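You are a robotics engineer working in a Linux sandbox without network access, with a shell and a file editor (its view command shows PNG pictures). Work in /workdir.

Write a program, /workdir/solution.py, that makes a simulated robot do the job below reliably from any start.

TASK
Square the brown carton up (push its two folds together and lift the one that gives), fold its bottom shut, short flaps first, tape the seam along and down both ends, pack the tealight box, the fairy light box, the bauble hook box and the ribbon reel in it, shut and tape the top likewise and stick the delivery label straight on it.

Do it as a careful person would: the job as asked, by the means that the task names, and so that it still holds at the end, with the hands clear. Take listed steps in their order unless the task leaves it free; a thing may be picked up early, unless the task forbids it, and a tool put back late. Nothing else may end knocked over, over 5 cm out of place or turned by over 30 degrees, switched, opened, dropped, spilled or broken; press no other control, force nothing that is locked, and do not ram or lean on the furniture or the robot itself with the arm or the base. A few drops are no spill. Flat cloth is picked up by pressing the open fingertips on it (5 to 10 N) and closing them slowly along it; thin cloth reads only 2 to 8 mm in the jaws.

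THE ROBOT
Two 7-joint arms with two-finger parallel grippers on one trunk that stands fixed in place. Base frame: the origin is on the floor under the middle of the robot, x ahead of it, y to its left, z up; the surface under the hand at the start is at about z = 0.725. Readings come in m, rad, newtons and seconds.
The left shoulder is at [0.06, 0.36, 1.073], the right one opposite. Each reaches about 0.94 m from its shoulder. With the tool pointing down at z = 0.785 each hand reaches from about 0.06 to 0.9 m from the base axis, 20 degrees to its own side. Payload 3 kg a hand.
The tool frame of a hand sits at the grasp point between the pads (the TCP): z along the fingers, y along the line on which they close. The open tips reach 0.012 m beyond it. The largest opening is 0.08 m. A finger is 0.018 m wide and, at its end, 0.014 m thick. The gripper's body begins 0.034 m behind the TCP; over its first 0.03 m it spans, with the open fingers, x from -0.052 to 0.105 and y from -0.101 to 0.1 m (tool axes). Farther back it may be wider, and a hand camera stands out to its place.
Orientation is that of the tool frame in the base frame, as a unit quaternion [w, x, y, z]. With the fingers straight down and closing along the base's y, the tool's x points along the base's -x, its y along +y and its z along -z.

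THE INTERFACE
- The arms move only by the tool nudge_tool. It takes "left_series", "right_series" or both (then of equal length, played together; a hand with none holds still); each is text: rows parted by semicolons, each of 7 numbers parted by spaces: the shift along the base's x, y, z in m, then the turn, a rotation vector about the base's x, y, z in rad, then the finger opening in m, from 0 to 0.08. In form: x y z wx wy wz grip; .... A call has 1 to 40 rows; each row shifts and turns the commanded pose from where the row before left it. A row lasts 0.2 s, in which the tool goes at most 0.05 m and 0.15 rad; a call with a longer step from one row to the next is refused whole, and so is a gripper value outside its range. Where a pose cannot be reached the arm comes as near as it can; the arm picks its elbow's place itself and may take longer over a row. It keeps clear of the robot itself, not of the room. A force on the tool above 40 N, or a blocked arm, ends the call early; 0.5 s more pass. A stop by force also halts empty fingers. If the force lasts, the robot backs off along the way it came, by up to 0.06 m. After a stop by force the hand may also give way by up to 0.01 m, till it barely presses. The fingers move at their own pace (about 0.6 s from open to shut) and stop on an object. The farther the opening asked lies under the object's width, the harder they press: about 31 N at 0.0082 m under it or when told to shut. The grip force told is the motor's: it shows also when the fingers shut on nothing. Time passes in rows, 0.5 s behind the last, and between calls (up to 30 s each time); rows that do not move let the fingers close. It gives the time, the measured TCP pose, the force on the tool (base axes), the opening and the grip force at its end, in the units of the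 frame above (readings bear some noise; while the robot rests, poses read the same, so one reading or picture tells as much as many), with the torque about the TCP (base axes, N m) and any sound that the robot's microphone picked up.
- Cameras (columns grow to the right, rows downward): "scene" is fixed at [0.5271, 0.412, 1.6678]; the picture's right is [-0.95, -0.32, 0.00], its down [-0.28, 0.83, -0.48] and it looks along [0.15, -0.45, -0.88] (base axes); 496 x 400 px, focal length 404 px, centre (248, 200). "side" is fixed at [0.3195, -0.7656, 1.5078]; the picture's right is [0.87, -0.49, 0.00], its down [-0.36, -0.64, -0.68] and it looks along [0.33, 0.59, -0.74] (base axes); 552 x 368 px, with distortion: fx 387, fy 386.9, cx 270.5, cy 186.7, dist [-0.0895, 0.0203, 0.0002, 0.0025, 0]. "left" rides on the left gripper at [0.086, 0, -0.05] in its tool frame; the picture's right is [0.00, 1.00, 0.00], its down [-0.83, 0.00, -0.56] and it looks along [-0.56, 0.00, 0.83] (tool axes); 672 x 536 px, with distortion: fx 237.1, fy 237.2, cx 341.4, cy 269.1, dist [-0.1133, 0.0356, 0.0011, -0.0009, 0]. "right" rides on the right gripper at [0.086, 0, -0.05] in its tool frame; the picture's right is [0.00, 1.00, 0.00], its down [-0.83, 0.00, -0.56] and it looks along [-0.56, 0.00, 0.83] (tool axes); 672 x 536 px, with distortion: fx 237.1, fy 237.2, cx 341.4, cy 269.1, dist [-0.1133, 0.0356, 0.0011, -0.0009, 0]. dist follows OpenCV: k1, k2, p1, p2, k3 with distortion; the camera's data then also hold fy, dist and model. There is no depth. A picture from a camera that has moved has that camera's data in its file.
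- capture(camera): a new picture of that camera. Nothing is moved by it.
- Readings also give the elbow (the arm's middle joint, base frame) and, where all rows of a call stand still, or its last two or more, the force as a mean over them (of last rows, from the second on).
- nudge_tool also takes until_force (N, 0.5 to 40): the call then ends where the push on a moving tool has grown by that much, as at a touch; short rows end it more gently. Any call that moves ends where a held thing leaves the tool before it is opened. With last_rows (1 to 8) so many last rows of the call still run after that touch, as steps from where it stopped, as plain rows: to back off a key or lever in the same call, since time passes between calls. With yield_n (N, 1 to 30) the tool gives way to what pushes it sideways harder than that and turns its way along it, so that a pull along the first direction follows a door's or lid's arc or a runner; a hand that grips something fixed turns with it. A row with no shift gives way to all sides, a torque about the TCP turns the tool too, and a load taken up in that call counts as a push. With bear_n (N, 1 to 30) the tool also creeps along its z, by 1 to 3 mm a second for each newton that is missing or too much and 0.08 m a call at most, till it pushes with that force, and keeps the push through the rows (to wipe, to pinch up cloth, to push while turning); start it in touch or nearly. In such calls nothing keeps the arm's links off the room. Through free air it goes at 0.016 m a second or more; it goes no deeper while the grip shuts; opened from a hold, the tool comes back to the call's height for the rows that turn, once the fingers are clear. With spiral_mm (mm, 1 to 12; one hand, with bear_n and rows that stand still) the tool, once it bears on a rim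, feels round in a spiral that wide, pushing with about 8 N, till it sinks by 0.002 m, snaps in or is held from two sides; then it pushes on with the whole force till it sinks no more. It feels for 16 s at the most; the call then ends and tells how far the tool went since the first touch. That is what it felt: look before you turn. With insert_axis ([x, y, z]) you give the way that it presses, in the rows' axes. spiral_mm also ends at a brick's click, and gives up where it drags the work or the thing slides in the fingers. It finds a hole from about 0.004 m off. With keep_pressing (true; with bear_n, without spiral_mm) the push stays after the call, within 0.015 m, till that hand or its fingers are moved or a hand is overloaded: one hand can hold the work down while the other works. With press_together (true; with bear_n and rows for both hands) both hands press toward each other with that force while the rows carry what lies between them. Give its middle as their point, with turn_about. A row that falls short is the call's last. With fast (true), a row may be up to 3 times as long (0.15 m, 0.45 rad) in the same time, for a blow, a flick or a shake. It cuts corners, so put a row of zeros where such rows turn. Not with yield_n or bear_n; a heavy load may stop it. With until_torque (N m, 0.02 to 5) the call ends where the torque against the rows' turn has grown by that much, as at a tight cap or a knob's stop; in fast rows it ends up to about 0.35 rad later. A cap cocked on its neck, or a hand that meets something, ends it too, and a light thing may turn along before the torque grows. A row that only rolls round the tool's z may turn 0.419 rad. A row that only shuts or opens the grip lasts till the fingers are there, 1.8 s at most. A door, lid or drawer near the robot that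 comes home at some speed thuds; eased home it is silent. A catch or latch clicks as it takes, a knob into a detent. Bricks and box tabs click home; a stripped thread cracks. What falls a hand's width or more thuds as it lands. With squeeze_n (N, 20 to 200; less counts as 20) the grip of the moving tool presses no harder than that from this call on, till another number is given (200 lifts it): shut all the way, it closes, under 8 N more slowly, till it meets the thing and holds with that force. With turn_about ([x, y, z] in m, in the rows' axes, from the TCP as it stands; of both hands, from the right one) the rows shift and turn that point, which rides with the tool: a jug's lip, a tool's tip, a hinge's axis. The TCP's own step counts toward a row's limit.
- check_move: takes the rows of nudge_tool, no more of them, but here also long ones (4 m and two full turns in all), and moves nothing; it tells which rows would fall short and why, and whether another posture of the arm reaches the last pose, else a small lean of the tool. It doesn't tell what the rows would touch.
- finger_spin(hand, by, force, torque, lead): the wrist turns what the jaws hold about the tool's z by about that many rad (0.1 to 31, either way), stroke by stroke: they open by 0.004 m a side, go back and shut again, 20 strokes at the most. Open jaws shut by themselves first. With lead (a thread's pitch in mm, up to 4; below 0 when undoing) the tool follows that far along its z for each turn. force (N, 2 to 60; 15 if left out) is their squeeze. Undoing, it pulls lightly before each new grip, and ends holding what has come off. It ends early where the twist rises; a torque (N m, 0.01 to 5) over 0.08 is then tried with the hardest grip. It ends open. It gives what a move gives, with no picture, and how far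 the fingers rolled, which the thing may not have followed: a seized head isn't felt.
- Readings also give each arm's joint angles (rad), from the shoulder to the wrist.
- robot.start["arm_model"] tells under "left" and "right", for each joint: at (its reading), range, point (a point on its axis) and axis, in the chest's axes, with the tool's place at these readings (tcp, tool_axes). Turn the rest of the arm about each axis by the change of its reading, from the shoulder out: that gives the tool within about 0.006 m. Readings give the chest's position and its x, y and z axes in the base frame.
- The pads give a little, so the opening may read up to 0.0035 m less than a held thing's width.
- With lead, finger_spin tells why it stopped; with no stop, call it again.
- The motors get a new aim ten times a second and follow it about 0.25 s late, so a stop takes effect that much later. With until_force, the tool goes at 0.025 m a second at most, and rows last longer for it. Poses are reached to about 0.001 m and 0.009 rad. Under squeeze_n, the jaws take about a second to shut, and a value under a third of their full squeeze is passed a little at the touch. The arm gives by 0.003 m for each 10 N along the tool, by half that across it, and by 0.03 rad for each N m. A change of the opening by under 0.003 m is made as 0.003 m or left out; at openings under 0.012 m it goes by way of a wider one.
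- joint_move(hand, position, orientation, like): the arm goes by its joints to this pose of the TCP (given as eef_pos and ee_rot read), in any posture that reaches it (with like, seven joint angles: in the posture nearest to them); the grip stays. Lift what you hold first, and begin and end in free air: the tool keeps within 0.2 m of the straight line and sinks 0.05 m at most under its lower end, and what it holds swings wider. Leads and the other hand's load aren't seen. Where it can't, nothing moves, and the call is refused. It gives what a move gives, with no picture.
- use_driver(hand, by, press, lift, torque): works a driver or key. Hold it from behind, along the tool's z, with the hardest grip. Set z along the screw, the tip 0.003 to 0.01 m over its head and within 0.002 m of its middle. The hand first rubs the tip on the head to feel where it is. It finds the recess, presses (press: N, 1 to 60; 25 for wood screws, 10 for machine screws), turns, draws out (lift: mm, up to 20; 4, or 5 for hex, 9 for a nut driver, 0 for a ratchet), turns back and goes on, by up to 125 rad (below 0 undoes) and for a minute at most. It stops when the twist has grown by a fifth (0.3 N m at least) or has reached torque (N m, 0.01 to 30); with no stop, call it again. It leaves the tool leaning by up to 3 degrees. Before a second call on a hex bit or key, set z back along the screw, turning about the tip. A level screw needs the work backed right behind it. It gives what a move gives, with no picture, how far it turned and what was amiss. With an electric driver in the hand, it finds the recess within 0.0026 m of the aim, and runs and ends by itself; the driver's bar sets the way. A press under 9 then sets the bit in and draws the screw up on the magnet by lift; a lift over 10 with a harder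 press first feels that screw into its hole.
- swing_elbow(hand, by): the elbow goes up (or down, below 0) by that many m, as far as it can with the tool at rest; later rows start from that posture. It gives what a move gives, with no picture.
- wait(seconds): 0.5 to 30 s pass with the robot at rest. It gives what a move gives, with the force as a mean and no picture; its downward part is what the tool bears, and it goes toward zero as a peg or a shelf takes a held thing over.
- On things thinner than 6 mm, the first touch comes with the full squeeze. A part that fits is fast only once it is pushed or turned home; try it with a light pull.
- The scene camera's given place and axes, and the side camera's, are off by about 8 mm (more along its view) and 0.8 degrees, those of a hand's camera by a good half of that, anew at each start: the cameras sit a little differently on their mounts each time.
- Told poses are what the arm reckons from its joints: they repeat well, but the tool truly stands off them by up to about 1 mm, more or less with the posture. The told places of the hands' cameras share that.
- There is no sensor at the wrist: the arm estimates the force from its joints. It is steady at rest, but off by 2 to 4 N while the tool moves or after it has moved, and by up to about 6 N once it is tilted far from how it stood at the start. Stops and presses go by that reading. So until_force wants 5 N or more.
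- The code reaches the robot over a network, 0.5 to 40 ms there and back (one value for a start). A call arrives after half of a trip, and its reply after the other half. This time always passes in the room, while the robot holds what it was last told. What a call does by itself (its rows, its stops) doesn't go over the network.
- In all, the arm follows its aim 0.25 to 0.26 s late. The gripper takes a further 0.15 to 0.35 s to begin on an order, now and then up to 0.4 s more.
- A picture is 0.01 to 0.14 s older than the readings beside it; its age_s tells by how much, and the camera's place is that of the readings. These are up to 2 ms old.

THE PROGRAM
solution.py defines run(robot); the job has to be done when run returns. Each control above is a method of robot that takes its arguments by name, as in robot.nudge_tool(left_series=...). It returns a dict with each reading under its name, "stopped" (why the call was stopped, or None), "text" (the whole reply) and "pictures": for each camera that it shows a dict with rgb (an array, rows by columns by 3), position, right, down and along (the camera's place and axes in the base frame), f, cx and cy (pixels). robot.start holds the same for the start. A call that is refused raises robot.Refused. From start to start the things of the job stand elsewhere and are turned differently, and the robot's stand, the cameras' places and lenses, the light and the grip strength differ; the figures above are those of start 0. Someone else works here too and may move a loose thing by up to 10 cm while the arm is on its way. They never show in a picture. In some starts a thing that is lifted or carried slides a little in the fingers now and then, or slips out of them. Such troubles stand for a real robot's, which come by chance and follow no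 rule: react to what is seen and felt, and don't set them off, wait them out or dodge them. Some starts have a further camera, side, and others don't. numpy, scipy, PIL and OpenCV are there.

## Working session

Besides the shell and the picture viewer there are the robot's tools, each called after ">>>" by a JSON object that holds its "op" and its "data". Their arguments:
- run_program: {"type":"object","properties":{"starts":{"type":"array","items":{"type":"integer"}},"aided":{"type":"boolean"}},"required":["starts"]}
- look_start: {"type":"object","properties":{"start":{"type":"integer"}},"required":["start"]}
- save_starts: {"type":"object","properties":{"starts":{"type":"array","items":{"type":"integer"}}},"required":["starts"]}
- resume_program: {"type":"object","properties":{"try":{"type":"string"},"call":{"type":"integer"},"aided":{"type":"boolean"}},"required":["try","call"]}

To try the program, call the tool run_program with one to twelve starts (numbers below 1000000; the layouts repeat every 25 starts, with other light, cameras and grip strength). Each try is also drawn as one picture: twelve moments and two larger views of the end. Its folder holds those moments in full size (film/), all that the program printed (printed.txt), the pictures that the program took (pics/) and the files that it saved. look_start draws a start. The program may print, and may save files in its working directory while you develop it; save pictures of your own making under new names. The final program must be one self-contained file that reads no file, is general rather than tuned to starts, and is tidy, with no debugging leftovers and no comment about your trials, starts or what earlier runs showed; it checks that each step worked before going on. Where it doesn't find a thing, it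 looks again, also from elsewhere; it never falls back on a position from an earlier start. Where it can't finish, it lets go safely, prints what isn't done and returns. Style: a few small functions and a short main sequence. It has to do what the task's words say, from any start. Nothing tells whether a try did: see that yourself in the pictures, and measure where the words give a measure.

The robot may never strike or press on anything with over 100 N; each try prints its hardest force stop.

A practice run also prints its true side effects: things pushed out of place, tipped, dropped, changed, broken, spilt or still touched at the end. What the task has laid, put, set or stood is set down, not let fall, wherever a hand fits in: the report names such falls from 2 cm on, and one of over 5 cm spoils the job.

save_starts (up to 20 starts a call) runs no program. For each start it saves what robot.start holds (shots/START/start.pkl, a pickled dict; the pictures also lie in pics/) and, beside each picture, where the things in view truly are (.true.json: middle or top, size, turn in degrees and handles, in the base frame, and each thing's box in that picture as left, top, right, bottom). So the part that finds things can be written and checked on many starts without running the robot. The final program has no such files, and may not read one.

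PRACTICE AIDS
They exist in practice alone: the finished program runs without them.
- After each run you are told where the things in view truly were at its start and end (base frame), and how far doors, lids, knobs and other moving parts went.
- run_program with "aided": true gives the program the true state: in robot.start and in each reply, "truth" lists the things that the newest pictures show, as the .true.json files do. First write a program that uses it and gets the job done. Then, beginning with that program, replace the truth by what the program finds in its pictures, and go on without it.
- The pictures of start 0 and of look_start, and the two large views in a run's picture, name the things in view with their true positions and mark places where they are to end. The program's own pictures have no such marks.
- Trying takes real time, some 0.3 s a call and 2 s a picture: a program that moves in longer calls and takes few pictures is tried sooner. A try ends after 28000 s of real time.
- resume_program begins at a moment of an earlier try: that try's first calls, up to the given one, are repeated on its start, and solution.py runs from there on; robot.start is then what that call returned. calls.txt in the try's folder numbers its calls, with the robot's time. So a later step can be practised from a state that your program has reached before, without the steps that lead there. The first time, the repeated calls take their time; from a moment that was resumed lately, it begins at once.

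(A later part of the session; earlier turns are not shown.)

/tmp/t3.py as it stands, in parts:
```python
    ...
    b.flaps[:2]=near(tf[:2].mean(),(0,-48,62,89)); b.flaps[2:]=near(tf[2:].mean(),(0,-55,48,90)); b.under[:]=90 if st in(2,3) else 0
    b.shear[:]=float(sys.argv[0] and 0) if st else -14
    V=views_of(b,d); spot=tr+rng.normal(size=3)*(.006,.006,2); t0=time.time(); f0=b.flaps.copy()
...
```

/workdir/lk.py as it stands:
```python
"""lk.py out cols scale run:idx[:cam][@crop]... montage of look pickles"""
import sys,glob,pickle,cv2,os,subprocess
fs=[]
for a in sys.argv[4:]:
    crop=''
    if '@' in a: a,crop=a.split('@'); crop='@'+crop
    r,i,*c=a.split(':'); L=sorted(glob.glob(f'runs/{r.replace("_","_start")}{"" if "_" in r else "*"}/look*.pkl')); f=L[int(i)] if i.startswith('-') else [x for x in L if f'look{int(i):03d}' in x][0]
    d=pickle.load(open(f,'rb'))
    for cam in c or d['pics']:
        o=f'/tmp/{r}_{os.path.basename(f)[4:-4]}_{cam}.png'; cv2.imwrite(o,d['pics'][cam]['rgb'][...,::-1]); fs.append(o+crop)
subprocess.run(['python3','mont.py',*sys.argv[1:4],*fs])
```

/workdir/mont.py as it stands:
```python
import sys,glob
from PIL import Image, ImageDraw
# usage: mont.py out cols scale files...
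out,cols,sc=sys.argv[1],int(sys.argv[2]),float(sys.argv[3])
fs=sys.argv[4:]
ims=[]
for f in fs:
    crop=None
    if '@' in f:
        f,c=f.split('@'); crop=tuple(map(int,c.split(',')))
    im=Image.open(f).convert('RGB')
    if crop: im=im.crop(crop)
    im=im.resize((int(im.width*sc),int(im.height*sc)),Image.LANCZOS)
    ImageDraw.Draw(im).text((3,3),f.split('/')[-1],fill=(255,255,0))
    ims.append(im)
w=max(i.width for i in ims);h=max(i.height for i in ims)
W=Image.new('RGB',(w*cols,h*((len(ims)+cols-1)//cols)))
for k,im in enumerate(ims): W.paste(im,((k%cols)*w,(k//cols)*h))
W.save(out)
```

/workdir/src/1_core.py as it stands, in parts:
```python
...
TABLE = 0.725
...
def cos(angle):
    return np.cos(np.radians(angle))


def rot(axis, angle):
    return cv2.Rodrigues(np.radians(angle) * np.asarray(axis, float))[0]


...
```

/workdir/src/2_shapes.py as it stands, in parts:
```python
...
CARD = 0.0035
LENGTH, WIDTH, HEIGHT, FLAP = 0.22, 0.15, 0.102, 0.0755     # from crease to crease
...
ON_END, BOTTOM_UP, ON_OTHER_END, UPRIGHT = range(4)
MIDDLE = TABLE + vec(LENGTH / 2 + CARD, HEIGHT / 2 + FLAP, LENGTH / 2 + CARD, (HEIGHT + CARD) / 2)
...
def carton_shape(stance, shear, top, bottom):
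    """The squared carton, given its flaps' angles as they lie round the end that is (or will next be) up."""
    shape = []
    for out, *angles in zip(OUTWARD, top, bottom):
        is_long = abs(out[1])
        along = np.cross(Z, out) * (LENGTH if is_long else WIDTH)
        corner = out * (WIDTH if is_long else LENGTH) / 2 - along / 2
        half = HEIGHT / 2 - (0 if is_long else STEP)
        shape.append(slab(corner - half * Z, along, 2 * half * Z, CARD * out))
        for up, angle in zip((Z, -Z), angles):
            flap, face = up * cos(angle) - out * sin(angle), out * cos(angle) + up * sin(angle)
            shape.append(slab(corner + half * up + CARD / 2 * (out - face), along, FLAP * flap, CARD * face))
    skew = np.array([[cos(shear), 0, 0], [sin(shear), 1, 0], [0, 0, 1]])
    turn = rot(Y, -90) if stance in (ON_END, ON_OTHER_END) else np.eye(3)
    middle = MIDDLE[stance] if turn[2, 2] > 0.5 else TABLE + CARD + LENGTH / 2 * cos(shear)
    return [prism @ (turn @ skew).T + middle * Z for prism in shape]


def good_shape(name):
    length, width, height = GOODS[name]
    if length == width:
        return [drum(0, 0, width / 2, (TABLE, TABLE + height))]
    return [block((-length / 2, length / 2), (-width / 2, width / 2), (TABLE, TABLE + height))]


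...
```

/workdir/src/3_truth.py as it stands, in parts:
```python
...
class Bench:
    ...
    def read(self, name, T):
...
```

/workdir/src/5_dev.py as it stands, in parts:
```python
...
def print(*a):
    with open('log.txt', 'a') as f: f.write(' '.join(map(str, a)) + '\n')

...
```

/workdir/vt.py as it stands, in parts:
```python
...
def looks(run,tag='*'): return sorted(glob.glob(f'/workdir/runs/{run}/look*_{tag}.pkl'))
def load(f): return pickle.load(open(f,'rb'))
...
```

```bash
cd /workdir && python3 - <<'P'
s=open('/workdir/src/2_shapes.py').read()
a=s.index("    turn = rot(Y, -90) if stance"); b=s.index("def good_shape")
s=s[:a]+"""    if stance in (BOTTOM_UP, UPRIGHT):
        return [prism @ skew + MIDDLE[stance] * Z for prism in shape]
    return [prism @ (rot(Y, -90) @ skew).T + (TABLE + CARD + LENGTH / 2 * cos(shear)) * Z for prism in shape]


"""+s[b:]
open('/workdir/src/2_shapes.py','w').write(s)
P
sed -i 's/if st else -14/if st else 14/' /tmp/t3.py; python3 /tmp/t3.py
```

```text
050_start10 look041 (3, 1, -48, -55, 0) [ 0.7  4.3 -0.3] [0.67 0.69] [0.] [-60. -48. -60. -60.] [-49. -47. -56. -54.] 0.1s
050_start10 look046 (3, 1, -48, -55, 0) [ 0.2  4.5 -0.2] [0.64 0.69] [-0.] [-48. -56. -60. -60.] [-49. -47. -56. -54.] 0.1s
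050_start13 look028 (2, 2, 0, 0, 0.08) [ 2.  -1.1 -2.7] [0.54 0.84] [-0.] [0. 0. 0. 0.] [0. 0. 1. 1.] 0.1s
050_start17 look035 (3, 1, -48, -55, 0) [9.5 1.9 0.3] [0.42 0.63] [0.] [-48. -48. -59. -54.] [-48. -47. -56. -54.] 0.1s
050_start17 look056 (3, 1, -48, -55, 0) [-0.   4.1  0.5] [0.78 0.66] [-0.] [-62. -46. -66. -58.] [-48. -47. -56. -54.] 0.1s
050_start19 look031 (2, 2, 0, 0, 0.08) [-1.2 -1.3  2.6] [0.63 0.92] [-2.] [0. 0. 0. 0.] [0. 0. 1. 1.] 0.1s
050_start6 look032 (1, 2, 89, 90, 0.06) [-2.2  4.8 -3.9] [0.54 0.87] [0.] [89. 89. 90. 90.] [90. 90. 90. 90.] 0.1s
050_start6 look034 (2, 2, 0, 0, 0.08) [-0.4 -0.   4.9] [0.62 0.89] [-2.] [0. 0. 0. 0.] [0. 0. 1. 1.] 0.1s
050_start6 look050 (3, 1, -48, -55, 0) [-0.8  4.1  0. ] [0.6  0.71] [-1.] [-48. -53. -64. -62.] [-48. -46. -64. -54.] 0.1s
050_start8 look055 (3, 1, -48, -55, 0) [1.3 4.1 0.2] [0.79 0.59] [-0.] [-51. -54. -61. -58.] [-48. -47. -55. -54.] 0.1s
(-1, 1, 0, 0, 0.08) 26 mean [-0.1 -0.6  0.   0.6  0.9 14.   0.  -0. ] std [0.7 0.6 0.3 0.  0.  0.  0.  0. ] minq [0.59 0.86]
(-1, 2, 0, 0, 0.05) 11 mean [-0.3 -0.9  0.1  0.6  0.9 14.   0.  -0. ] std [0.8 1.3 0.4 0.1 0.  0.  0.  0. ] minq [0.48 0.85]
(0, 2, 0, 0, 0.06) 11 mean [ 0.3  0.6 -0.2  0.6  0.9 16.   0.  -0. ] std [0.8 0.8 0.8 0.  0.  0.5 0.  0. ] minq [0.55 0.86]
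(0, 2, 0, 0, 0.08) 11 mean [ 0.2  0.8 -0.1  0.9  0.9 15.4  0.  -0. ] std [0.4 0.6 0.2 0.  0.  0.5 0.  0. ] minq [0.87 0.83]
(1, 1, 89, 48, 0.08) 11 mean [ 0.5  0.3 -0.2  0.8  0.8  1.   1.1  0.4] std [0.7 0.7 0.2 0.1 0.  0.5 0.5 0.2] minq [0.54 0.79]
(1, 2, 0, -55, 0) 11 mean [ 0.1 -0.   0.1  0.6  0.9  0.3  0.8  2.5] std [0.8 0.5 0.4 0.  0.  0.5 1.1 2.4] minq [0.56 0.82]
(1, 2, 0, 0, 0.04) 11 mean [-0.1 -0.5  0.1  0.6  0.8  0.3  0.9  1.9] std [0.6 1.1 0.3 0.1 0.  0.5 0.2 0.7] minq [0.49 0.78]
(1, 2, 0, 0, 0.08) 11 mean [-0.7 -0.8 -0.1  0.8  0.8 -0.1  1.6  2. ] std [0.4 0.6 0.4 0.  0.  0.3 0.6 0.8] minq [0.71 0.8 ]
(1, 2, 62, -55, 0.05) 11 mean [ 0.2 -0.4  0.1  0.7  0.9  0.4  0.5  0. ] std [0.6 0.5 0.3 0.1 0.  0.5 0.7 0.5] minq [0.59 0.82]
(1, 2, 62, -55, 0.08) 11 mean [-0.1 -0.3 -0.   0.8  0.8  0.6  0.2 -0.8] std [0.4 0.8 0.3 0.  0.  0.4 0.4 0.2] minq [0.7  0.78]
(1, 2, 89, 48, 0.08) 11 mean [-0.1 -0.  -0.5  0.7  0.9  0.6  1.1  2.6] std [0.4 0.6 0.4 0.  0.  0.3 0.5 0.3] minq [0.63 0.81]
(1, 2, 89, 90, 0.06) 10 mean [-0.6 -0.2 -1.5  0.6  0.8  0.5 -1.  -0.2] std [0.9 2.1 1.2 0.1 0.  0.3 0.  0. ] minq [0.54 0.78]
(1, 2, 89, 90, 0.08) 10 mean [-0.1  0.1 -0.6  0.8  0.9  0.7 -1.  -0.2] std [0.4 0.6 0.5 0.  0.  0.4 0.  0. ] minq [0.72 0.83]
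(2, 2, 0, 0, 0.08) 20 mean [ 0.  -0.4  0.4  0.8  0.9 -0.9 -0.  -0.9] std [0.8 0.8 1.3 0.1 0.  0.6 0.  0.1] minq [0.54 0.83]
(3, 1, -48, -55, 0) 33 mean [ 0.6  2.6  0.3  0.6  0.7 -0.3 -3.4 -4.7] std [2.  1.6 0.6 0.1 0.1 0.5 2.8 2.7] minq [0.42 0.58]
(3, 1, 89, 48, 0) 1 mean [-3.   0.7 -1.1  0.6  0.8  0.1  0.4  3.3] std [0. 0. 0. 0. 0. 0. 0. 0.] minq [0.61 0.78]
(3, 1, 89, 48, 0.08) 6 mean [-0.4  0.4  0.1  0.7  0.8 -0.6  1.1  0.3] std [1.1 0.4 0.5 0.1 0.  0.4 0.5 0.9] minq [0.48 0.74]
(3, 1, 89, 90, 0) 5 mean [-0.8  0.2  0.1  0.6  0.9 -0.7 -1.  -0.2] std [1.2 1.3 0.3 0.1 0.  0.4 0.  0. ] minq [0.54 0.82]
(3, 2, -48, -55, 0) 1 mean [-0.8 -0.7 -0.7  0.7  0.8 -1.5  1.2 -0.7] std [0. 0. 0. 0. 0. 0. 0. 0.] minq [0.68 0.76]
(3, 2, -48, -55, 0.08) 10 mean [-0.4 -0.   0.1  0.7  0.9 -0.7  4.4 -1.3] std [0.7 0.6 0.4 0.  0.  0.4 0.5 0.5] minq [0.67 0.83]
(3, 2, 0, -55, 0) 10 mean [ 0.6 -0.1 -0.2  0.6  0.8 -0.3  0.6  1.6] std [0.6 0.5 0.3 0.  0.  0.7 1.2 1.4] minq [0.5  0.81]
(3, 2, 0, 0, 0.04) 10 mean [-0.6 -0.2  0.1  0.6  0.8 -0.8  1.1  2.5] std [0.9 1.  0.5 0.  0.  0.6 0.4 0.5] minq [0.53 0.8 ]
(3, 2, 0, 0, 0.08) 11 mean [-0.4 -1.1  0.3  0.8  0.9 -1.   1.4  2.4] std [0.4 0.8 0.4 0.  0.  0.5 0.5 1.1] minq [0.74 0.84]
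(3, 2, 62, -55, 0.05) 7 mean [-0.1 -0.2  0.2  0.7  0.8 -1.2  1.4 -0.3] std [0.4 1.5 0.2 0.1 0.  0.7 1.  1.1] minq [0.6 0.8]
(3, 2, 62, -55, 0.08) 8 mean [-0.4  0.2  0.4  0.8  0.8 -1.1  1.2 -1.2] std [0.4 0.9 0.2 0.  0.  0.4 1.  0.3] minq [0.75 0.76]
(3, 2, 89, 48, 0.08) 8 mean [-0.4 -1.4  0.1  0.8  0.9 -0.9  1.   2.3] std [0.3 0.7 0.3 0.  0.  0.4 0.5 0.6] minq [0.73 0.82]
(3, 2, 89, 90, 0.08) 10 mean [-0.8 -0.8  0.3  0.8  0.8 -0.7 -1.  -0.2] std [0.6 0.8 0.4 0.  0.1 0.4 0.1 0.1] minq [0.68 0.7 ]
```

```bash
cd /workdir && for r in runs/050_* runs/049_* runs/048_*; do echo "## $r: $(grep -c . $r/log.txt 2>/dev/null)"; grep -h -B3 -E "TROUBLE|MOVED" $r/log.txt $r/printed.txt 2>/dev/null | cut -c1-260; done
```

```text
## runs/050_start10: 97
   packed (array([0.004, 0.033, 0.781]), 82.0, 4, [0.767, 0.795]) 
== 16 pack ['ribbon reel'] call 310 t=515.1
   bring ribbon reel left [ -11.  -23.    0. -205.] [  0.72   0.26 135.  ]
   MOVED ribbon reel [  0.888   0.175 135.   ] [  0.959   0.164 136.   ]
TROUBLE the ribbon reel cannot be gripped ['run:1010', 'pack:896', 'move_aside:869', 'choose_grasp:828']
## runs/050_start12: 6
   drag goal [  0.641  -0.11  -12.   ] room 0.029 got [  0.647  -0.11  -13.   ]
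== 2 clear_behind  call 25 t=26.3
   bring bauble hook box right [ 13. -21.   0. 212.] [   0.72    0.18 -133.  ]
TROUBLE stopped in row 2 (right hand): the held thing left the tool; the commanded pose is now the measured one ['run:1009', 'clear_behind:890', 'move_aside:872', 'pick:843', 'shift:173', 'move:169']
## runs/050_start13: 75
   carton 3 [ 0.6395 -0.1395  0.777 ] -8.0 theta 89.4 tilt 90 bb=90 bt=-55 fb=90 ft=-57 lt=-50 rt=-48
== 13 pack ['tealight box'] call 210 t=399.8
   picked tealight box 0.0413 0.042
TROUBLE stopped in row 8 (left hand): the held thing left the tool; the commanded pose is now the measured one ['run:1009', 'pack:900', 'approach:418', 'travel:184', 'move:169']
## runs/050_start17: 142
## runs/050_start19: 109
   in [-1.6 -1.7  0. ] {'centre': [0.607, -0.132, 0.766]} [0.728, 0.804]
   packed (array([-0.03 , -0.007,  0.752]), -97.0, 7, [0.728, 0.775]) 
== 15 pack ['bauble hook box'] call 293 t=493.1
   MOVED bauble hook box [ 0.718  0.227 42.   ] [ 0.625  0.198 40.   ]
--
   carton 3 [ 0.6335 -0.1285  0.777 ] -13.0 theta 87.8 tilt 90 bb=90 bt=-54 ft=-56 lb=90 lt=60 rt=60
   hold [-1.9  1.   3. ]
   A down [-0.7  3.1 12.4]
TROUBLE stopped in row 16 (left hand): the force on the tool passed its limit at 42 N (the readings are from after the stop); the commanded pose is now the measured one ['run:1009', 'shut_flaps:657', 'fold_long_flaps:648', 'move:169']
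## runs/050_start2: 137
   park right hand out of reach, approached as far as the arm can: row 3 (row 3: joint 5, 6 at its end (1 is at the shoulder); short by 0.023 m and 0.0 rad)
   untangle left [0.384, 0.452, -0.274, 1.813, 1.344, 1.484, 0.885]
   untangle right [1.944, 0.513, -1.148, 2.025, 2.85, -0.572, -3.36]
TROUBLE stopped in row 4 (right hand): the force on the tool passed its limit at 40 N (the readings are from after the stop); the commanded pose is now the measured one ['run:1009', 'stick_label:968', 'move:169']
## runs/050_start21: 143
## runs/050_start22: 144
## runs/050_start23: 52
   roll (-0.11850000000000001, -0.05, -50) [-1.4  2.2 -6.7] 0.85 0.0222 heard: rip
   roll (-0.1225, -0.05, -30) [-6.6  3.5 -1.4] 0.94 0.0222 heard: snap
   roll (-0.1635, -0.05, -30) [ 3.6  3.6 -7.3] 0.22 0.0219 
TROUBLE stopped in row 35 (right hand): the held thing left the tool; the commanded pose is now the measured one ['run:1009', 'tape:755', 'put_gun_back:694', 'move:169']
## runs/050_start4: 83
== 12 ready  call 223 t=404.1
   carton 3 [ 0.6455 -0.139   0.777 ] -9.0 theta 89.5 tilt 90 bb=90 bt=-56 fb=90 ft=-57 lt=-50 rt=-48
== 13 pack ['tealight box'] call 228 t=411.9
   MOVED tealight box [ 0.599  0.259 91.   ] [ 0.614  0.322 88.   ]
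--
   in [ 0.3  0.2 -0.2] {'centre': [0.676, -0.141, 0.766]} [0.73, 0.802]
   packed (array([ 0.031, -0.001,  0.75 ]), 78.0, 8, [0.728, 0.771]) 
== 14 pack ['fairy light box'] call 257 t=439.6
TROUBLE stopped in row 2 (left hand): the held thing left the tool; the commanded pose is now the measured one ['run:1009', 'pack:898', 'pick:843', 'shift:173', 'move:169']
## runs/050_start6: 148
## runs/050_start8: 139
## runs/049_start0: 82
   carton 3 [ 0.633  -0.1365  0.777 ] -6.0 theta 89.1 tilt 90 bb=90 bt=1 fb=90 ft=1
   swept [-1.3  3.5  3.9] [ 0.1 -2.7  2.6]
== 14 spread_short_flaps  call 224 t=394.8
TROUBLE left hand out of reach, approached as far as the arm can: row 11 (row 11: the arm would meet the other arm; short by 0.005 m and 0.052 rad) ['run:975', 'spread_short_flaps:596', 'sweep:578', 'approach:397', 'travel:184', 'move:169']
## runs/049_start1: 82
   carton 3 [ 0.6365 -0.136   0.778 ] -6.0 theta 87.7 tilt 89 bb=89 fb=90 ft=1
   swept [-4.1  4.1  4.2] [-1.4 -4.7  4.3]
== 14 spread_short_flaps  call 224 t=383.4
TROUBLE left hand out of reach, approached as far as the arm can: row 11 (row 11: the arm would meet the other arm; short by 0.005 m and 0.052 rad) ['run:975', 'spread_short_flaps:596', 'sweep:578', 'approach:397', 'travel:184', 'move:169']
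## runs/049_start18: 106
   packed (array([-0.001,  0.02 ,  0.794]), 91.0, 29, [0.768, 0.821]) 
== 20 shut_flaps [-58] call 310 t=493.8
   carton 3 [ 0.6215 -0.1485  0.777 ] 2.0 theta 89.7 tilt 90 bt=-54 ft=-57 lb=90 lt=-48 rb=90 rt=-47
TROUBLE stopped in row 2 (left hand): the force on the tool passed its limit at 40 N (the readings are from after the stop); the commanded pose is now the measured one ['run:975', 'shut_flaps:632', 'fold_short_flaps:602', 'sweep:579', 'move:169']
## runs/049_start3: 82
   carton 3 [ 0.635  -0.138   0.7775] -6.0 theta 89.9 tilt 90 bb=90 fb=90
   swept [0.2 2.7 4.6] [ 1.  -5.5  5. ]
== 14 spread_short_flaps  call 224 t=394.2
TROUBLE left hand out of reach, approached as far as the arm can: row 12 (row 12: the arm would meet the other arm; short by 0.005 m and 0.052 rad) ['run:975', 'spread_short_flaps:596', 'sweep:578', 'approach:397', 'travel:184', 'move:169']
## runs/049_start5: 73
== 11 roll_over  call 192 t=361.9
   carton not listed True False
   clasp 0 -0.005 [-3.4 -0.9  0. ] [-2.2 -1.2 -3.2]
TROUBLE the hands did not meet the carton ['run:975', 'roll_over:525']
## runs/049_start7: 82
   carton not listed True False
   swept [1.1 0.2 1.1] [-0.9  1.6  1.7]
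== 14 spread_short_flaps  call 224 t=396.0
TROUBLE left hand out of reach, approached as far as the arm can: row 11 (row 11: the arm would meet the other arm; short by 0.009 m and 0.105 rad) ['run:975', 'spread_short_flaps:596', 'sweep:578', 'approach:397', 'travel:184', 'move:169']
## runs/048_start0: 74
   swing 0 [ 0.5 11.  -3.1] [  1.2 -11.8  -2.9] ('brown carton', [0.646, -0.06, 0.903], -9.0, 90) [ 0.6224 -0.0408  0.9497]
   swing 5 [-0.9  9.6 -3.5] [  2.3 -10.2  -1.1] ('brown carton', [0.642, -0.06, 0.898], -8.0, 90) [ 0.6438 -0.044   0.9516]
   swing 10 [-1.5  9.7 -4.9] [  2.6 -12.   -2.3] ('brown carton', [0.639, -0.061, 0.904], -7.0, 89) [ 0.6657 -0.0472  0.952 ]
TROUBLE stopped in row 6 (right hand): the force on the tool passed its limit at 40 N (the readings are from after the stop); the commanded pose is now the measured one ['run:947', 'roll_over:518', 'move:168']
## runs/048_start1: 76
   swing 10 [-2.1 11.9 -3.9] [  0.4 -12.6  -2.3] ('brown carton', [0.642, -0.063, 0.905], -8.0, 89) [ 0.6675 -0.0494  0.9504]
   swing 16 [-2.3 -0.1 -0.7] [-0.9 -0.2 -2.7] ('brown carton', [0.68, -0.017, 0.777], -4.0, 90) [ 0.6919 -0.0598  0.953 ]
   turned [-2.3 -0.1 -0.7] [-0.9 -0.2 -2.7] 
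TROUBLE stopped in row 5 (left hand): the force on the tool passed its limit at 45 N (the readings are from after the stop); the commanded pose is now the measured one ['run:947', 'roll_over:524', 'move:168']
## runs/048_start18: 56
   roll (-0.11850000000000001, -0.05, -50) [-6.3  1.4 -4. ] 1.08 0.0218 heard: rip
   roll (-0.1225, -0.05, -30) [-12.2  -0.4   3.2] 1.24 0.0218 heard: snap
   roll (-0.1635, -0.05, -30) [-0.7  0.  -3.6] 0.33 0.0218 
TROUBLE stopped in row 9 (right hand): the held thing left the tool; the commanded pose is now the measured one ['run:947', 'tape:716', 'put_gun_back:654', 'move:168']
## runs/048_start3: 10
== 5 bring_near ['bauble hook box'] call 21 t=19.3
   bring bauble hook box left [ -15.  -23.    0. -187.] [   0.79    0.34 -100.  ]
   picked bauble hook box 0.0 0.065
TROUBLE the bauble hook box is not in the hand ['run:947', 'bring_near:830', 'pick:798']
## runs/048_start5: 34
   carton 1 [ 0.6355 -0.1395  0.851 ] -6.0 theta 89.2 tilt 90 
== 8 spread_long_flaps  call 90 t=170.5
   carton 1 [ 0.6355 -0.1395  0.851 ] -6.0 theta 89.2 tilt 90 
TROUBLE left hand out of reach, approached as far as the arm can: row 1 (row 1: the arm would meet the other arm; short by 0.004 m and 0.0 rad) ['run:947', 'spread_long_flaps:574', 'sweep:563', 'move:168']
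## runs/048_start7: 31
   carton 1 [ 0.635  -0.1385  0.851 ] -6.0 theta 89.6 tilt 90 
== 8 spread_long_flaps  call 75 t=142.4
   carton 1 [ 0.635  -0.1385  0.851 ] -6.0 theta 89.6 tilt 90 
TROUBLE left hand out of reach, approached as far as the arm can: row 1 (row 1: the arm would meet the other arm; short by 0.007 m and 0.0 rad) ['run:947', 'spread_long_flaps:574', 'sweep:563', 'move:168']
```

```bash
cd /workdir && ls runs/050_start23/film runs/048_start18/film; tail -4 runs/050_start23/calls.txt | cut -c1-200; tail -3 runs/048_start18/calls.txt | cut -c1-200; grep gun runs/050_start23/log.txt runs/048_start18/printed.txt runs/048_start18/log.txt 2>/dev/null| cut -c1-200; python3 - <<'P'
import sys; sys.path.insert(0,'/workdir')
from vt import *
for run,n in (('050_start23','red tape gun'),('048_start18','red tape gun'),('050_start12','bauble hook box'),('050_start13','tealight box'),('050_start4','fairy light box')):
    L=looks(run)
    for f in L[-3:]:
        d=load(f); print(run,f.split('/')[-1],d['truth'].get(n),[ (h,np.round(g[0],3)) for h,g in d['goal'].items()] if f==L[-1] else '')
P
python3 lk.py /tmp/m.png 3 1 050_23:-1:scene 048_18:-1:scene 050_13:-1:scene 050_12:-1:scene 050_4:-1:scene 050_6:49:scene
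```

```text
runs/048_start18/film:
00_0s.png
01_11s.png
02_28s.png
03_70s.png
04_94s.png
05_114s.png
06_131s.png
07_172s.png
08_199s.png
09_217s.png
10_244s.png
11_275s.png

runs/050_start23/film:
00_0s.png
01_14s.png
02_27s.png
03_46s.png
04_89s.png
05_104s.png
06_136s.png
07_173s.png
08_210s.png
09_232s.png
10_266s.png
11_298s.png
147 298.2 s nudge_tool
148 298.2 s capture
149 298.3 s capture
150 298.3 s capture
144 274.6 s capture
145 274.7 s capture
146 274.7 s capture
runs/050_start23/log.txt:   at gun [2.7 1.  0.4]
runs/050_start23/log.txt:   gun gripped 0.0219 34.9 centre [-0.0395  0.0169  0.0155] droop 19.4 twist 10.3
runs/050_start23/log.txt:   gun lifted 0.0219 34.7 centre [-0.0404  0.0171  0.0155] droop 19.2 twist 10.9
runs/050_start23/log.txt:   gun staged 0.0219 34.8 centre [-0.0388  0.0185  0.0157] droop 19.5 twist 10.4
runs/050_start23/log.txt:   gun on wall 0.0219 35.2 centre [-0.0392  0.0184  0.0156] droop 19.2 twist 10.8
runs/050_start23/log.txt:   gun on top 0.0219 35.3 centre [-0.0388  0.0185  0.0161] droop 19.3 twist 11.3
runs/050_start23/log.txt:TROUBLE stopped in row 35 (right hand): the held thing left the tool; the commanded pose is now the measured one ['run:1009', 'tape:755', 'put_gun_back:694', 'move:169']
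runs/048_start18/log.txt:   at gun [-0.1 -0.5  3.5]
runs/048_start18/log.txt:   gun gripped 0.0218 42.6 centre [-0.0405  0.0171  0.0163] droop 19.3 twist 10.1
runs/048_start18/log.txt:   gun lifted 0.0218 42.8 centre [-0.0405  0.0172  0.0158] droop 18.9 twist 10.2
runs/048_start18/log.txt:   gun staged 0.0218 42.9 centre [-0.0409  0.0173  0.0159] droop 18.9 twist 10.3
runs/048_start18/log.txt:   gun on wall 0.0218 43.2 centre [-0.041   0.0174  0.0156] droop 18.6 twist 10.5
runs/048_start18/log.txt:   gun on top 0.0218 42.5 centre [-0.0412  0.017   0.0155] droop 18.5 twist 10.5
runs/048_start18/log.txt:TROUBLE stopped in row 9 (right hand): the held thing left the tool; the commanded pose is now the measured one ['run:947', 'tape:716', 'put_gun_back:654', 'move:168']
050_start23 look021_gun_on_wall.pkl {'name': 'red tape gun', 'centre': [0.842, -0.17, 1.034], 'size': [0.307, 0.125, 0.058], 'yaw': 179.0, 'tilt': 89, 'foot_top_z': [0.873, 1.196], 'handles': [[0.839, -0.168, 1.129]]} 
050_start23 look022_gun_on_top.pkl {'name': 'red tape gun', 'centre': [0.545, -0.133, 1.066], 'size': [0.307, 0.125, 0.058], 'yaw': -9.0, 'tilt': 89, 'foot_top_z': [0.899, 1.232], 'handles': [[0.495, -0.126, 1.146]]} 
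050_start23 look023_trouble.pkl {'name': 'red tape gun', 'centre': [0.8, -0.44, 0.754], 'size': [0.307, 0.125, 0.058], 'yaw': 16.0, 'tilt': 0, 'foot_top_z': [0.725, 0.783], 'handles': [[0.715, -0.482, 0.754]]} [('left', array([0.64, 0.42, 1.06])), ('right', array([ 0.752, -0.452,  0.785]))]
048_start18 look020_gun_on_wall.pkl {'name': 'red tape gun', 'centre': [0.83, -0.158, 1.033], 'size': [0.307, 0.125, 0.058], 'yaw': -178.0, 'tilt': 89, 'foot_top_z': [0.872, 1.195], 'handles': [[0.827, -0.155, 1.128]]} 
048_start18 look021_gun_on_top.pkl {'name': 'red tape gun', 'centre': [0.533, -0.125, 1.065], 'size': [0.307, 0.125, 0.058], 'yaw': -9.0, 'tilt': 89, 'foot_top_z': [0.899, 1.232], 'handles': [[0.484, -0.117, 1.146]]} 
048_start18 look022_trouble.pkl {'name': 'red tape gun', 'centre': [0.642, -0.508, 0.797], 'size': [0.307, 0.125, 0.058], 'yaw': 162.0, 'tilt': 108, 'foot_top_z': [0.715, 0.879], 'handles': [[0.728, -0.541, 0.822]]} [('left', array([0.52, 0.28, 1.08])), ('right', array([ 0.608, -0.436,  1.114]))]
050_start12 look007_bauble_hook_box.pkl {'name': 'bauble hook box', 'centre': [0.858, -0.053, 0.737], 'size': [0.065, 0.045, 0.025], 'yaw': -133.0, 'tilt': 0, 'foot_top_z': [0.725, 0.75]} 
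050_start12 look008_bauble_hook_box.pkl {'name': 'bauble hook box', 'centre': [0.858, -0.053, 0.737], 'size': [0.065, 0.045, 0.025], 'yaw': -133.0, 'tilt': 0, 'foot_top_z': [0.725, 0.75]} 
050_start12 look009_trouble.pkl {'name': 'bauble hook box', 'centre': [0.858, -0.053, 0.737], 'size': [0.065, 0.045, 0.025], 'yaw': -153.0, 'tilt': 0, 'foot_top_z': [0.725, 0.75]} [('left', array([0.64, 0.42, 1.06])), ('right', array([ 0.85 , -0.058,  0.796]))]
050_start13 look033_tealight_box.pkl {'name': 'tealight box', 'centre': [0.687, 0.232, 0.743], 'size': [0.118, 0.042, 0.036], 'yaw': 125.0, 'tilt': 0, 'foot_top_z': [0.725, 0.761]} 
050_start13 look034_tealight_box.pkl {'name': 'tealight box', 'centre': [0.687, 0.232, 0.743], 'size': [0.118, 0.042, 0.036], 'yaw': 125.0, 'tilt': 0, 'foot_top_z': [0.725, 0.761]} 
050_start13 look035_trouble.pkl {'name': 'tealight box', 'centre': [0.691, 0.192, 0.743], 'size': [0.118, 0.042, 0.036], 'yaw': 138.0, 'tilt': 0, 'foot_top_z': [0.725, 0.761]} [('left', array([0.667, 0.188, 0.977])), ('right', array([ 0.64, -0.5 ,  1.06]))]
050_start4 look043_fairy_light_box.pkl {'name': 'fairy light box', 'centre': [0.709, 0.247, 0.745], 'size': [0.085, 0.05, 0.04], 'yaw': 48.0, 'tilt': 0, 'foot_top_z': [0.725, 0.765]} 
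050_start4 look044_fairy_light_box.pkl {'name': 'fairy light box', 'centre': [0.709, 0.247, 0.745], 'size': [0.085, 0.05, 0.04], 'yaw': 48.0, 'tilt': 0, 'foot_top_z': [0.725, 0.765]} 
050_start4 look045_trouble.pkl {'name': 'fairy light box', 'centre': [0.71, 0.244, 0.745], 'size': [0.085, 0.05, 0.04], 'yaw': 48.0, 'tilt': 0, 'foot_top_z': [0.725, 0.765]} [('left', array([0.696, 0.227, 0.814])), ('right', array([ 0.64, -0.5 ,  1.06]))]
```

View /tmp/m.png

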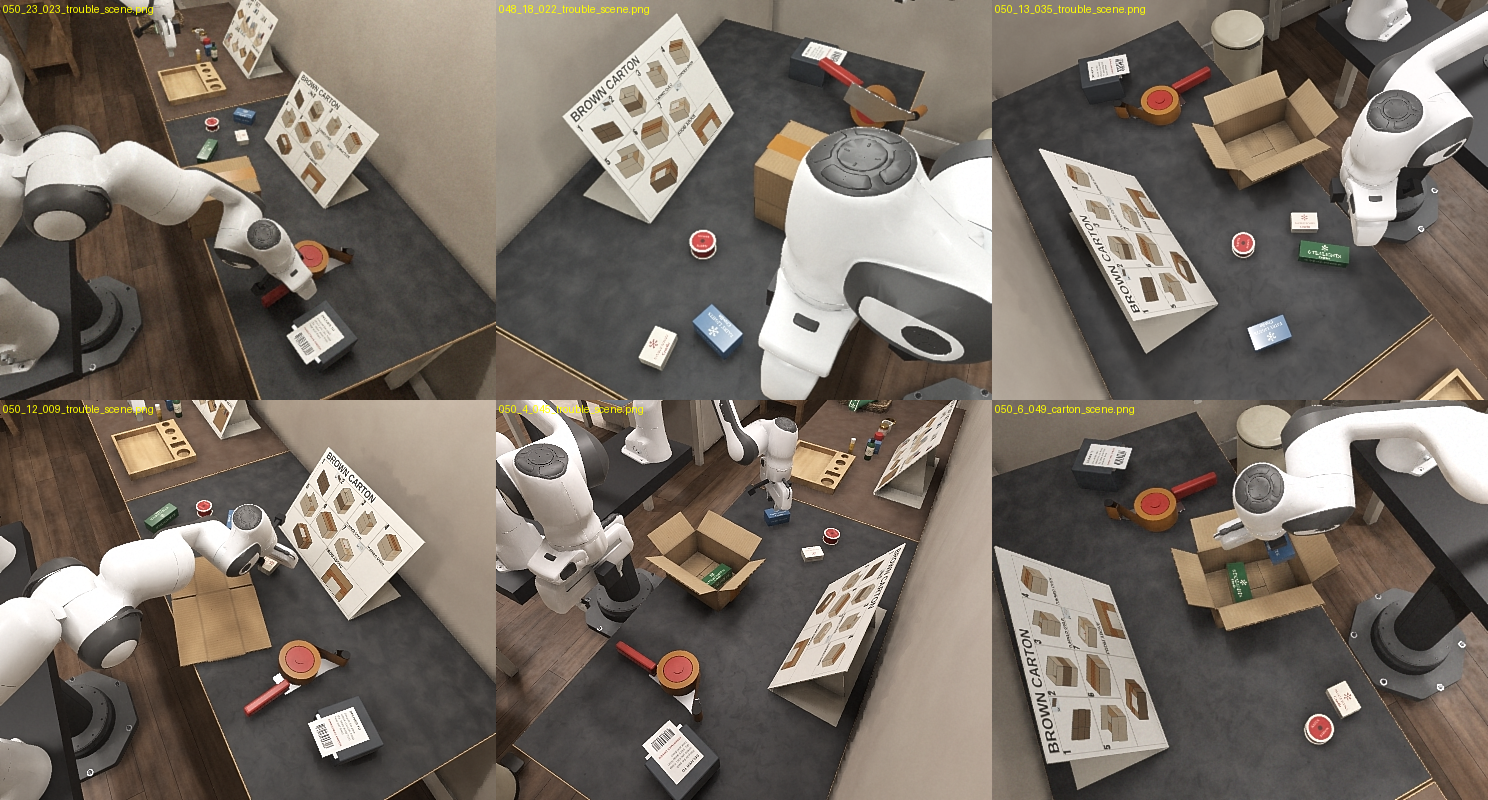

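```bash
cd /workdir && python3 - <<'P'
import glob,re,numpy as np
for f in sorted(glob.glob('runs/05*/log.txt')+glob.glob('runs/049*/log.txt')):
    L=open(f).read().split('\n'); out=[]
    for l in L:
        m=re.match(r'\s+gun (\w+ ?[a-z]*) ([\d.]+) ([\d.]+) centre \[(.*)\] droop (\S+) twist (\S+)',l)
        if m:
            c=np.array(m[4].split(),float)
            if m[1].startswith('gripped'): c0=c; d0=float(m[5]); out.append(f'| {m[3]}N')
            elif 'c0' in dir(): out.append(f'{np.linalg.norm(c-c0)*1000:.0f}/{float(m[5])-d0:.0f}')
    print(f[5:-8],*out)
P
grep -h -A1 -E "^   (in|packed|label) " runs/050_start{6,8,17,21,22}/log.txt | grep -E "packed|label" | grep -v == | cut -c1-130
```

```text
049_start0 | 30.7N 0/0 2/1 2/0 4/-0 1/0
049_start1 | 22.1N 1/0 2/0 2/0 7/-0 2/1
049_start18 | 43.2N 1/-0 1/0 1/-1 2/0 1/0
049_start3 | 35.3N 1/-0 1/-0 1/-0 4/0 1/0
049_start5 | 39.1N 0/-0 1/-0 1/0 0/-0 5/-6
049_start7 | 24.8N 1/1 2/0 2/1 5/-1 6/-7
050_start10 | 33.0N 1/-0 1/0 1/1 1/0 2/1
050_start12
050_start13 | 26.1N 0/-0 2/-0 1/0 4/-0 2/0
050_start17 | 36.1N 1/-0 1/0 1/0 2/0 1/0 | 36.4N 0/-0 0/-1 1/-1 1/-1 1/-0
050_start19 | 25.2N 1/-0 0/0 0/-0 6/-0 1/0
050_start2 | 23.2N 0/0 1/0 1/-0 1/-0 1/-0 | 23.1N 0/0 0/0 1/0 14/-1 9/8
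050_start21 | 26.1N 1/0 1/-0 2/0 1/0 1/0 | 25.9N 1/-0 1/0 3/0 6/-1 1/1
050_start22 | 39.2N 1/0 1/-0 0/0 1/0 1/0 | 39.0N 0/0 0/1 1/0 6/-0 1/0
050_start23 | 34.9N 1/-0 2/0 2/-0 2/-0
050_start4 | 30.5N 1/0 1/0 1/-0 4/-0 1/-0
050_start6 | 44.8N 1/0 1/-0 1/0 4/-0 1/0 | 44.9N 0/0 1/0 1/-0 1/0 1/0
050_start8 | 35.7N 1/0 2/0 2/-0 3/0 1/0 | 36.2N 1/0 1/-0 2/0 8/-0 2/1
051_start2 | 23.4N 1/0 1/0 1/0 2/-0 1/-0
052_start19 | 24.6N 1/-0 1/0 1/0 0/0 1/-0
053_start2 | 23.4N 1/0 0/-0 3/-0 17/-4 21/-9 17/8
054_start2 | 22.7N 1/-0 1/-0 3/-0 2/-1 3/-0 6/-2 3/-0
   packed (array([ 0.032, -0.005,  0.75 ]), 75.0, 7, [0.728, 0.771]) 
   packed (array([-0.027, -0.003,  0.752]), 86.0, 7, [0.728, 0.775]) 
   packed (array([0.005, 0.034, 0.781]), 81.0, 4, [0.767, 0.795]) 
   packed (array([ 0.003, -0.038,  0.784]), 81.0, 4, [0.767, 0.801]) 
   label 0.0004 (array([-0.065, -0.002,  0.927]), -124.0, 57)
   label (array([-0.02 ,  0.031,  0.83 ]), -100.0, 0, [0.83, 0.831])
   packed (array([0.031, 0.009, 0.75 ]), -105.0, 7, [0.728, 0.771]) 
   packed (array([-0.028, -0.001,  0.752]), -95.0, 7, [0.728, 0.775]) 
   packed (array([0.003, 0.033, 0.781]), 81.0, 5, [0.767, 0.795]) 
   packed (array([ 0.004, -0.037,  0.784]), 81.0, 4, [0.767, 0.801]) 
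   label 0.0002 (array([-0.064, -0.001,  0.927]), -108.0, 55)
   label (array([-0.019,  0.029,  0.83 ]), -99.0, 0, [0.83, 0.83])
   packed (array([ 0.03 , -0.005,  0.75 ]), 73.0, 6, [0.728, 0.771]) 
   packed (array([-0.036, -0.008,  0.752]), 85.0, 0, [0.732, 0.772]) 
   packed (array([0.006, 0.031, 0.781]), 82.0, 3, [0.767, 0.795]) 
   packed (array([ 0.001, -0.041,  0.784]), 80.0, 4, [0.767, 0.802]) 
   label 0.0004 (array([-0.065,  0.   ,  0.929]), -105.0, 55)
   label (array([-0.017,  0.029,  0.83 ]), -102.0, 0, [0.83, 0.83])
   packed (array([ 0.032, -0.002,  0.75 ]), 75.0, 7, [0.728, 0.771]) 
   packed (array([-0.028, -0.01 ,  0.751]), 85.0, 6, [0.728, 0.774]) 
   packed (array([0.005, 0.028, 0.781]), 80.0, 4, [0.767, 0.795]) 
   packed (array([ 0.006, -0.039,  0.784]), 80.0, 3, [0.768, 0.801]) 
   label 0.0004 (array([-0.063,  0.001,  0.928]), -71.0, 54)
   label (array([-0.018,  0.033,  0.83 ]), -102.0, 0, [0.83, 0.831])
   packed (array([ 0.029, -0.002,  0.749]), 76.0, 6, [0.728, 0.77]) 
   packed (array([-0.032, -0.007,  0.752]), 86.0, 7, [0.728, 0.775]) 
   packed (array([0.004, 0.032, 0.781]), 81.0, 4, [0.767, 0.795]) 
   packed (array([ 0.002, -0.039,  0.784]), 81.0, 4, [0.767, 0.801]) 
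   label 0.0003 (array([-0.066, -0.001,  0.926]), -101.0, 55)
   label (array([-0.02,  0.03,  0.83]), -100.0, 0, [0.83, 0.83])
```

```bash
cd /workdir && python3 - <<'P'
import sys; sys.path.insert(0,'/workdir')
from vt import *
print([f.split('/')[-1][4:-4] for f in looks('050_start8')][18:])
P
python3 lk.py /tmp/m.png 4 0.7 050_2:17:right 050_2:20:right 050_2:20:left 050_2:23:right 050_2:34:left 050_2:37:left 050_2:50:left 050_2:55:left 050_2:72:right 050_2:74:right 050_2:76:left 050_2:76:right
```

```text
['019_gun_gripped', '020_gun_lifted', '021_carton', '022_gun_staged', '023_gun_on_wall', '024_gun_on_top', '025_gun_back', '026_tape_gun', '027_carton', '028_carton', '029_carton', '030_carton', '031_carton', '032_carton', '033_carton', '034_carton', '035_tealight_box', '036_tealight_box', '037_carton', '038_held', '039_packed', '040_fairy_light_box', '041_fairy_light_box', '042_carton', '043_held', '044_packed', '045_bauble_hook_box', '046_bauble_hook_box', '047_bauble_hook_box', '048_bauble_hook_box', '049_bauble_hook_box', '050_carton', '051_held', '052_packed', '053_ribbon_reel', '054_ribbon_reel', '055_carton', '056_held', '057_packed', '058_carton', '059_carton', '060_carton', '061_carton', '062_tape_gun', '063_gun_gripped', '064_gun_lifted', '065_carton', '066_gun_staged', '067_gun_on_wall', '068_gun_on_top', '069_gun_back', '070_tape_gun', '071_carton', '072_label', '073_at_label', '074_label_held', '075_carton', '076_laid', '077_let_go', '078_carton']
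```

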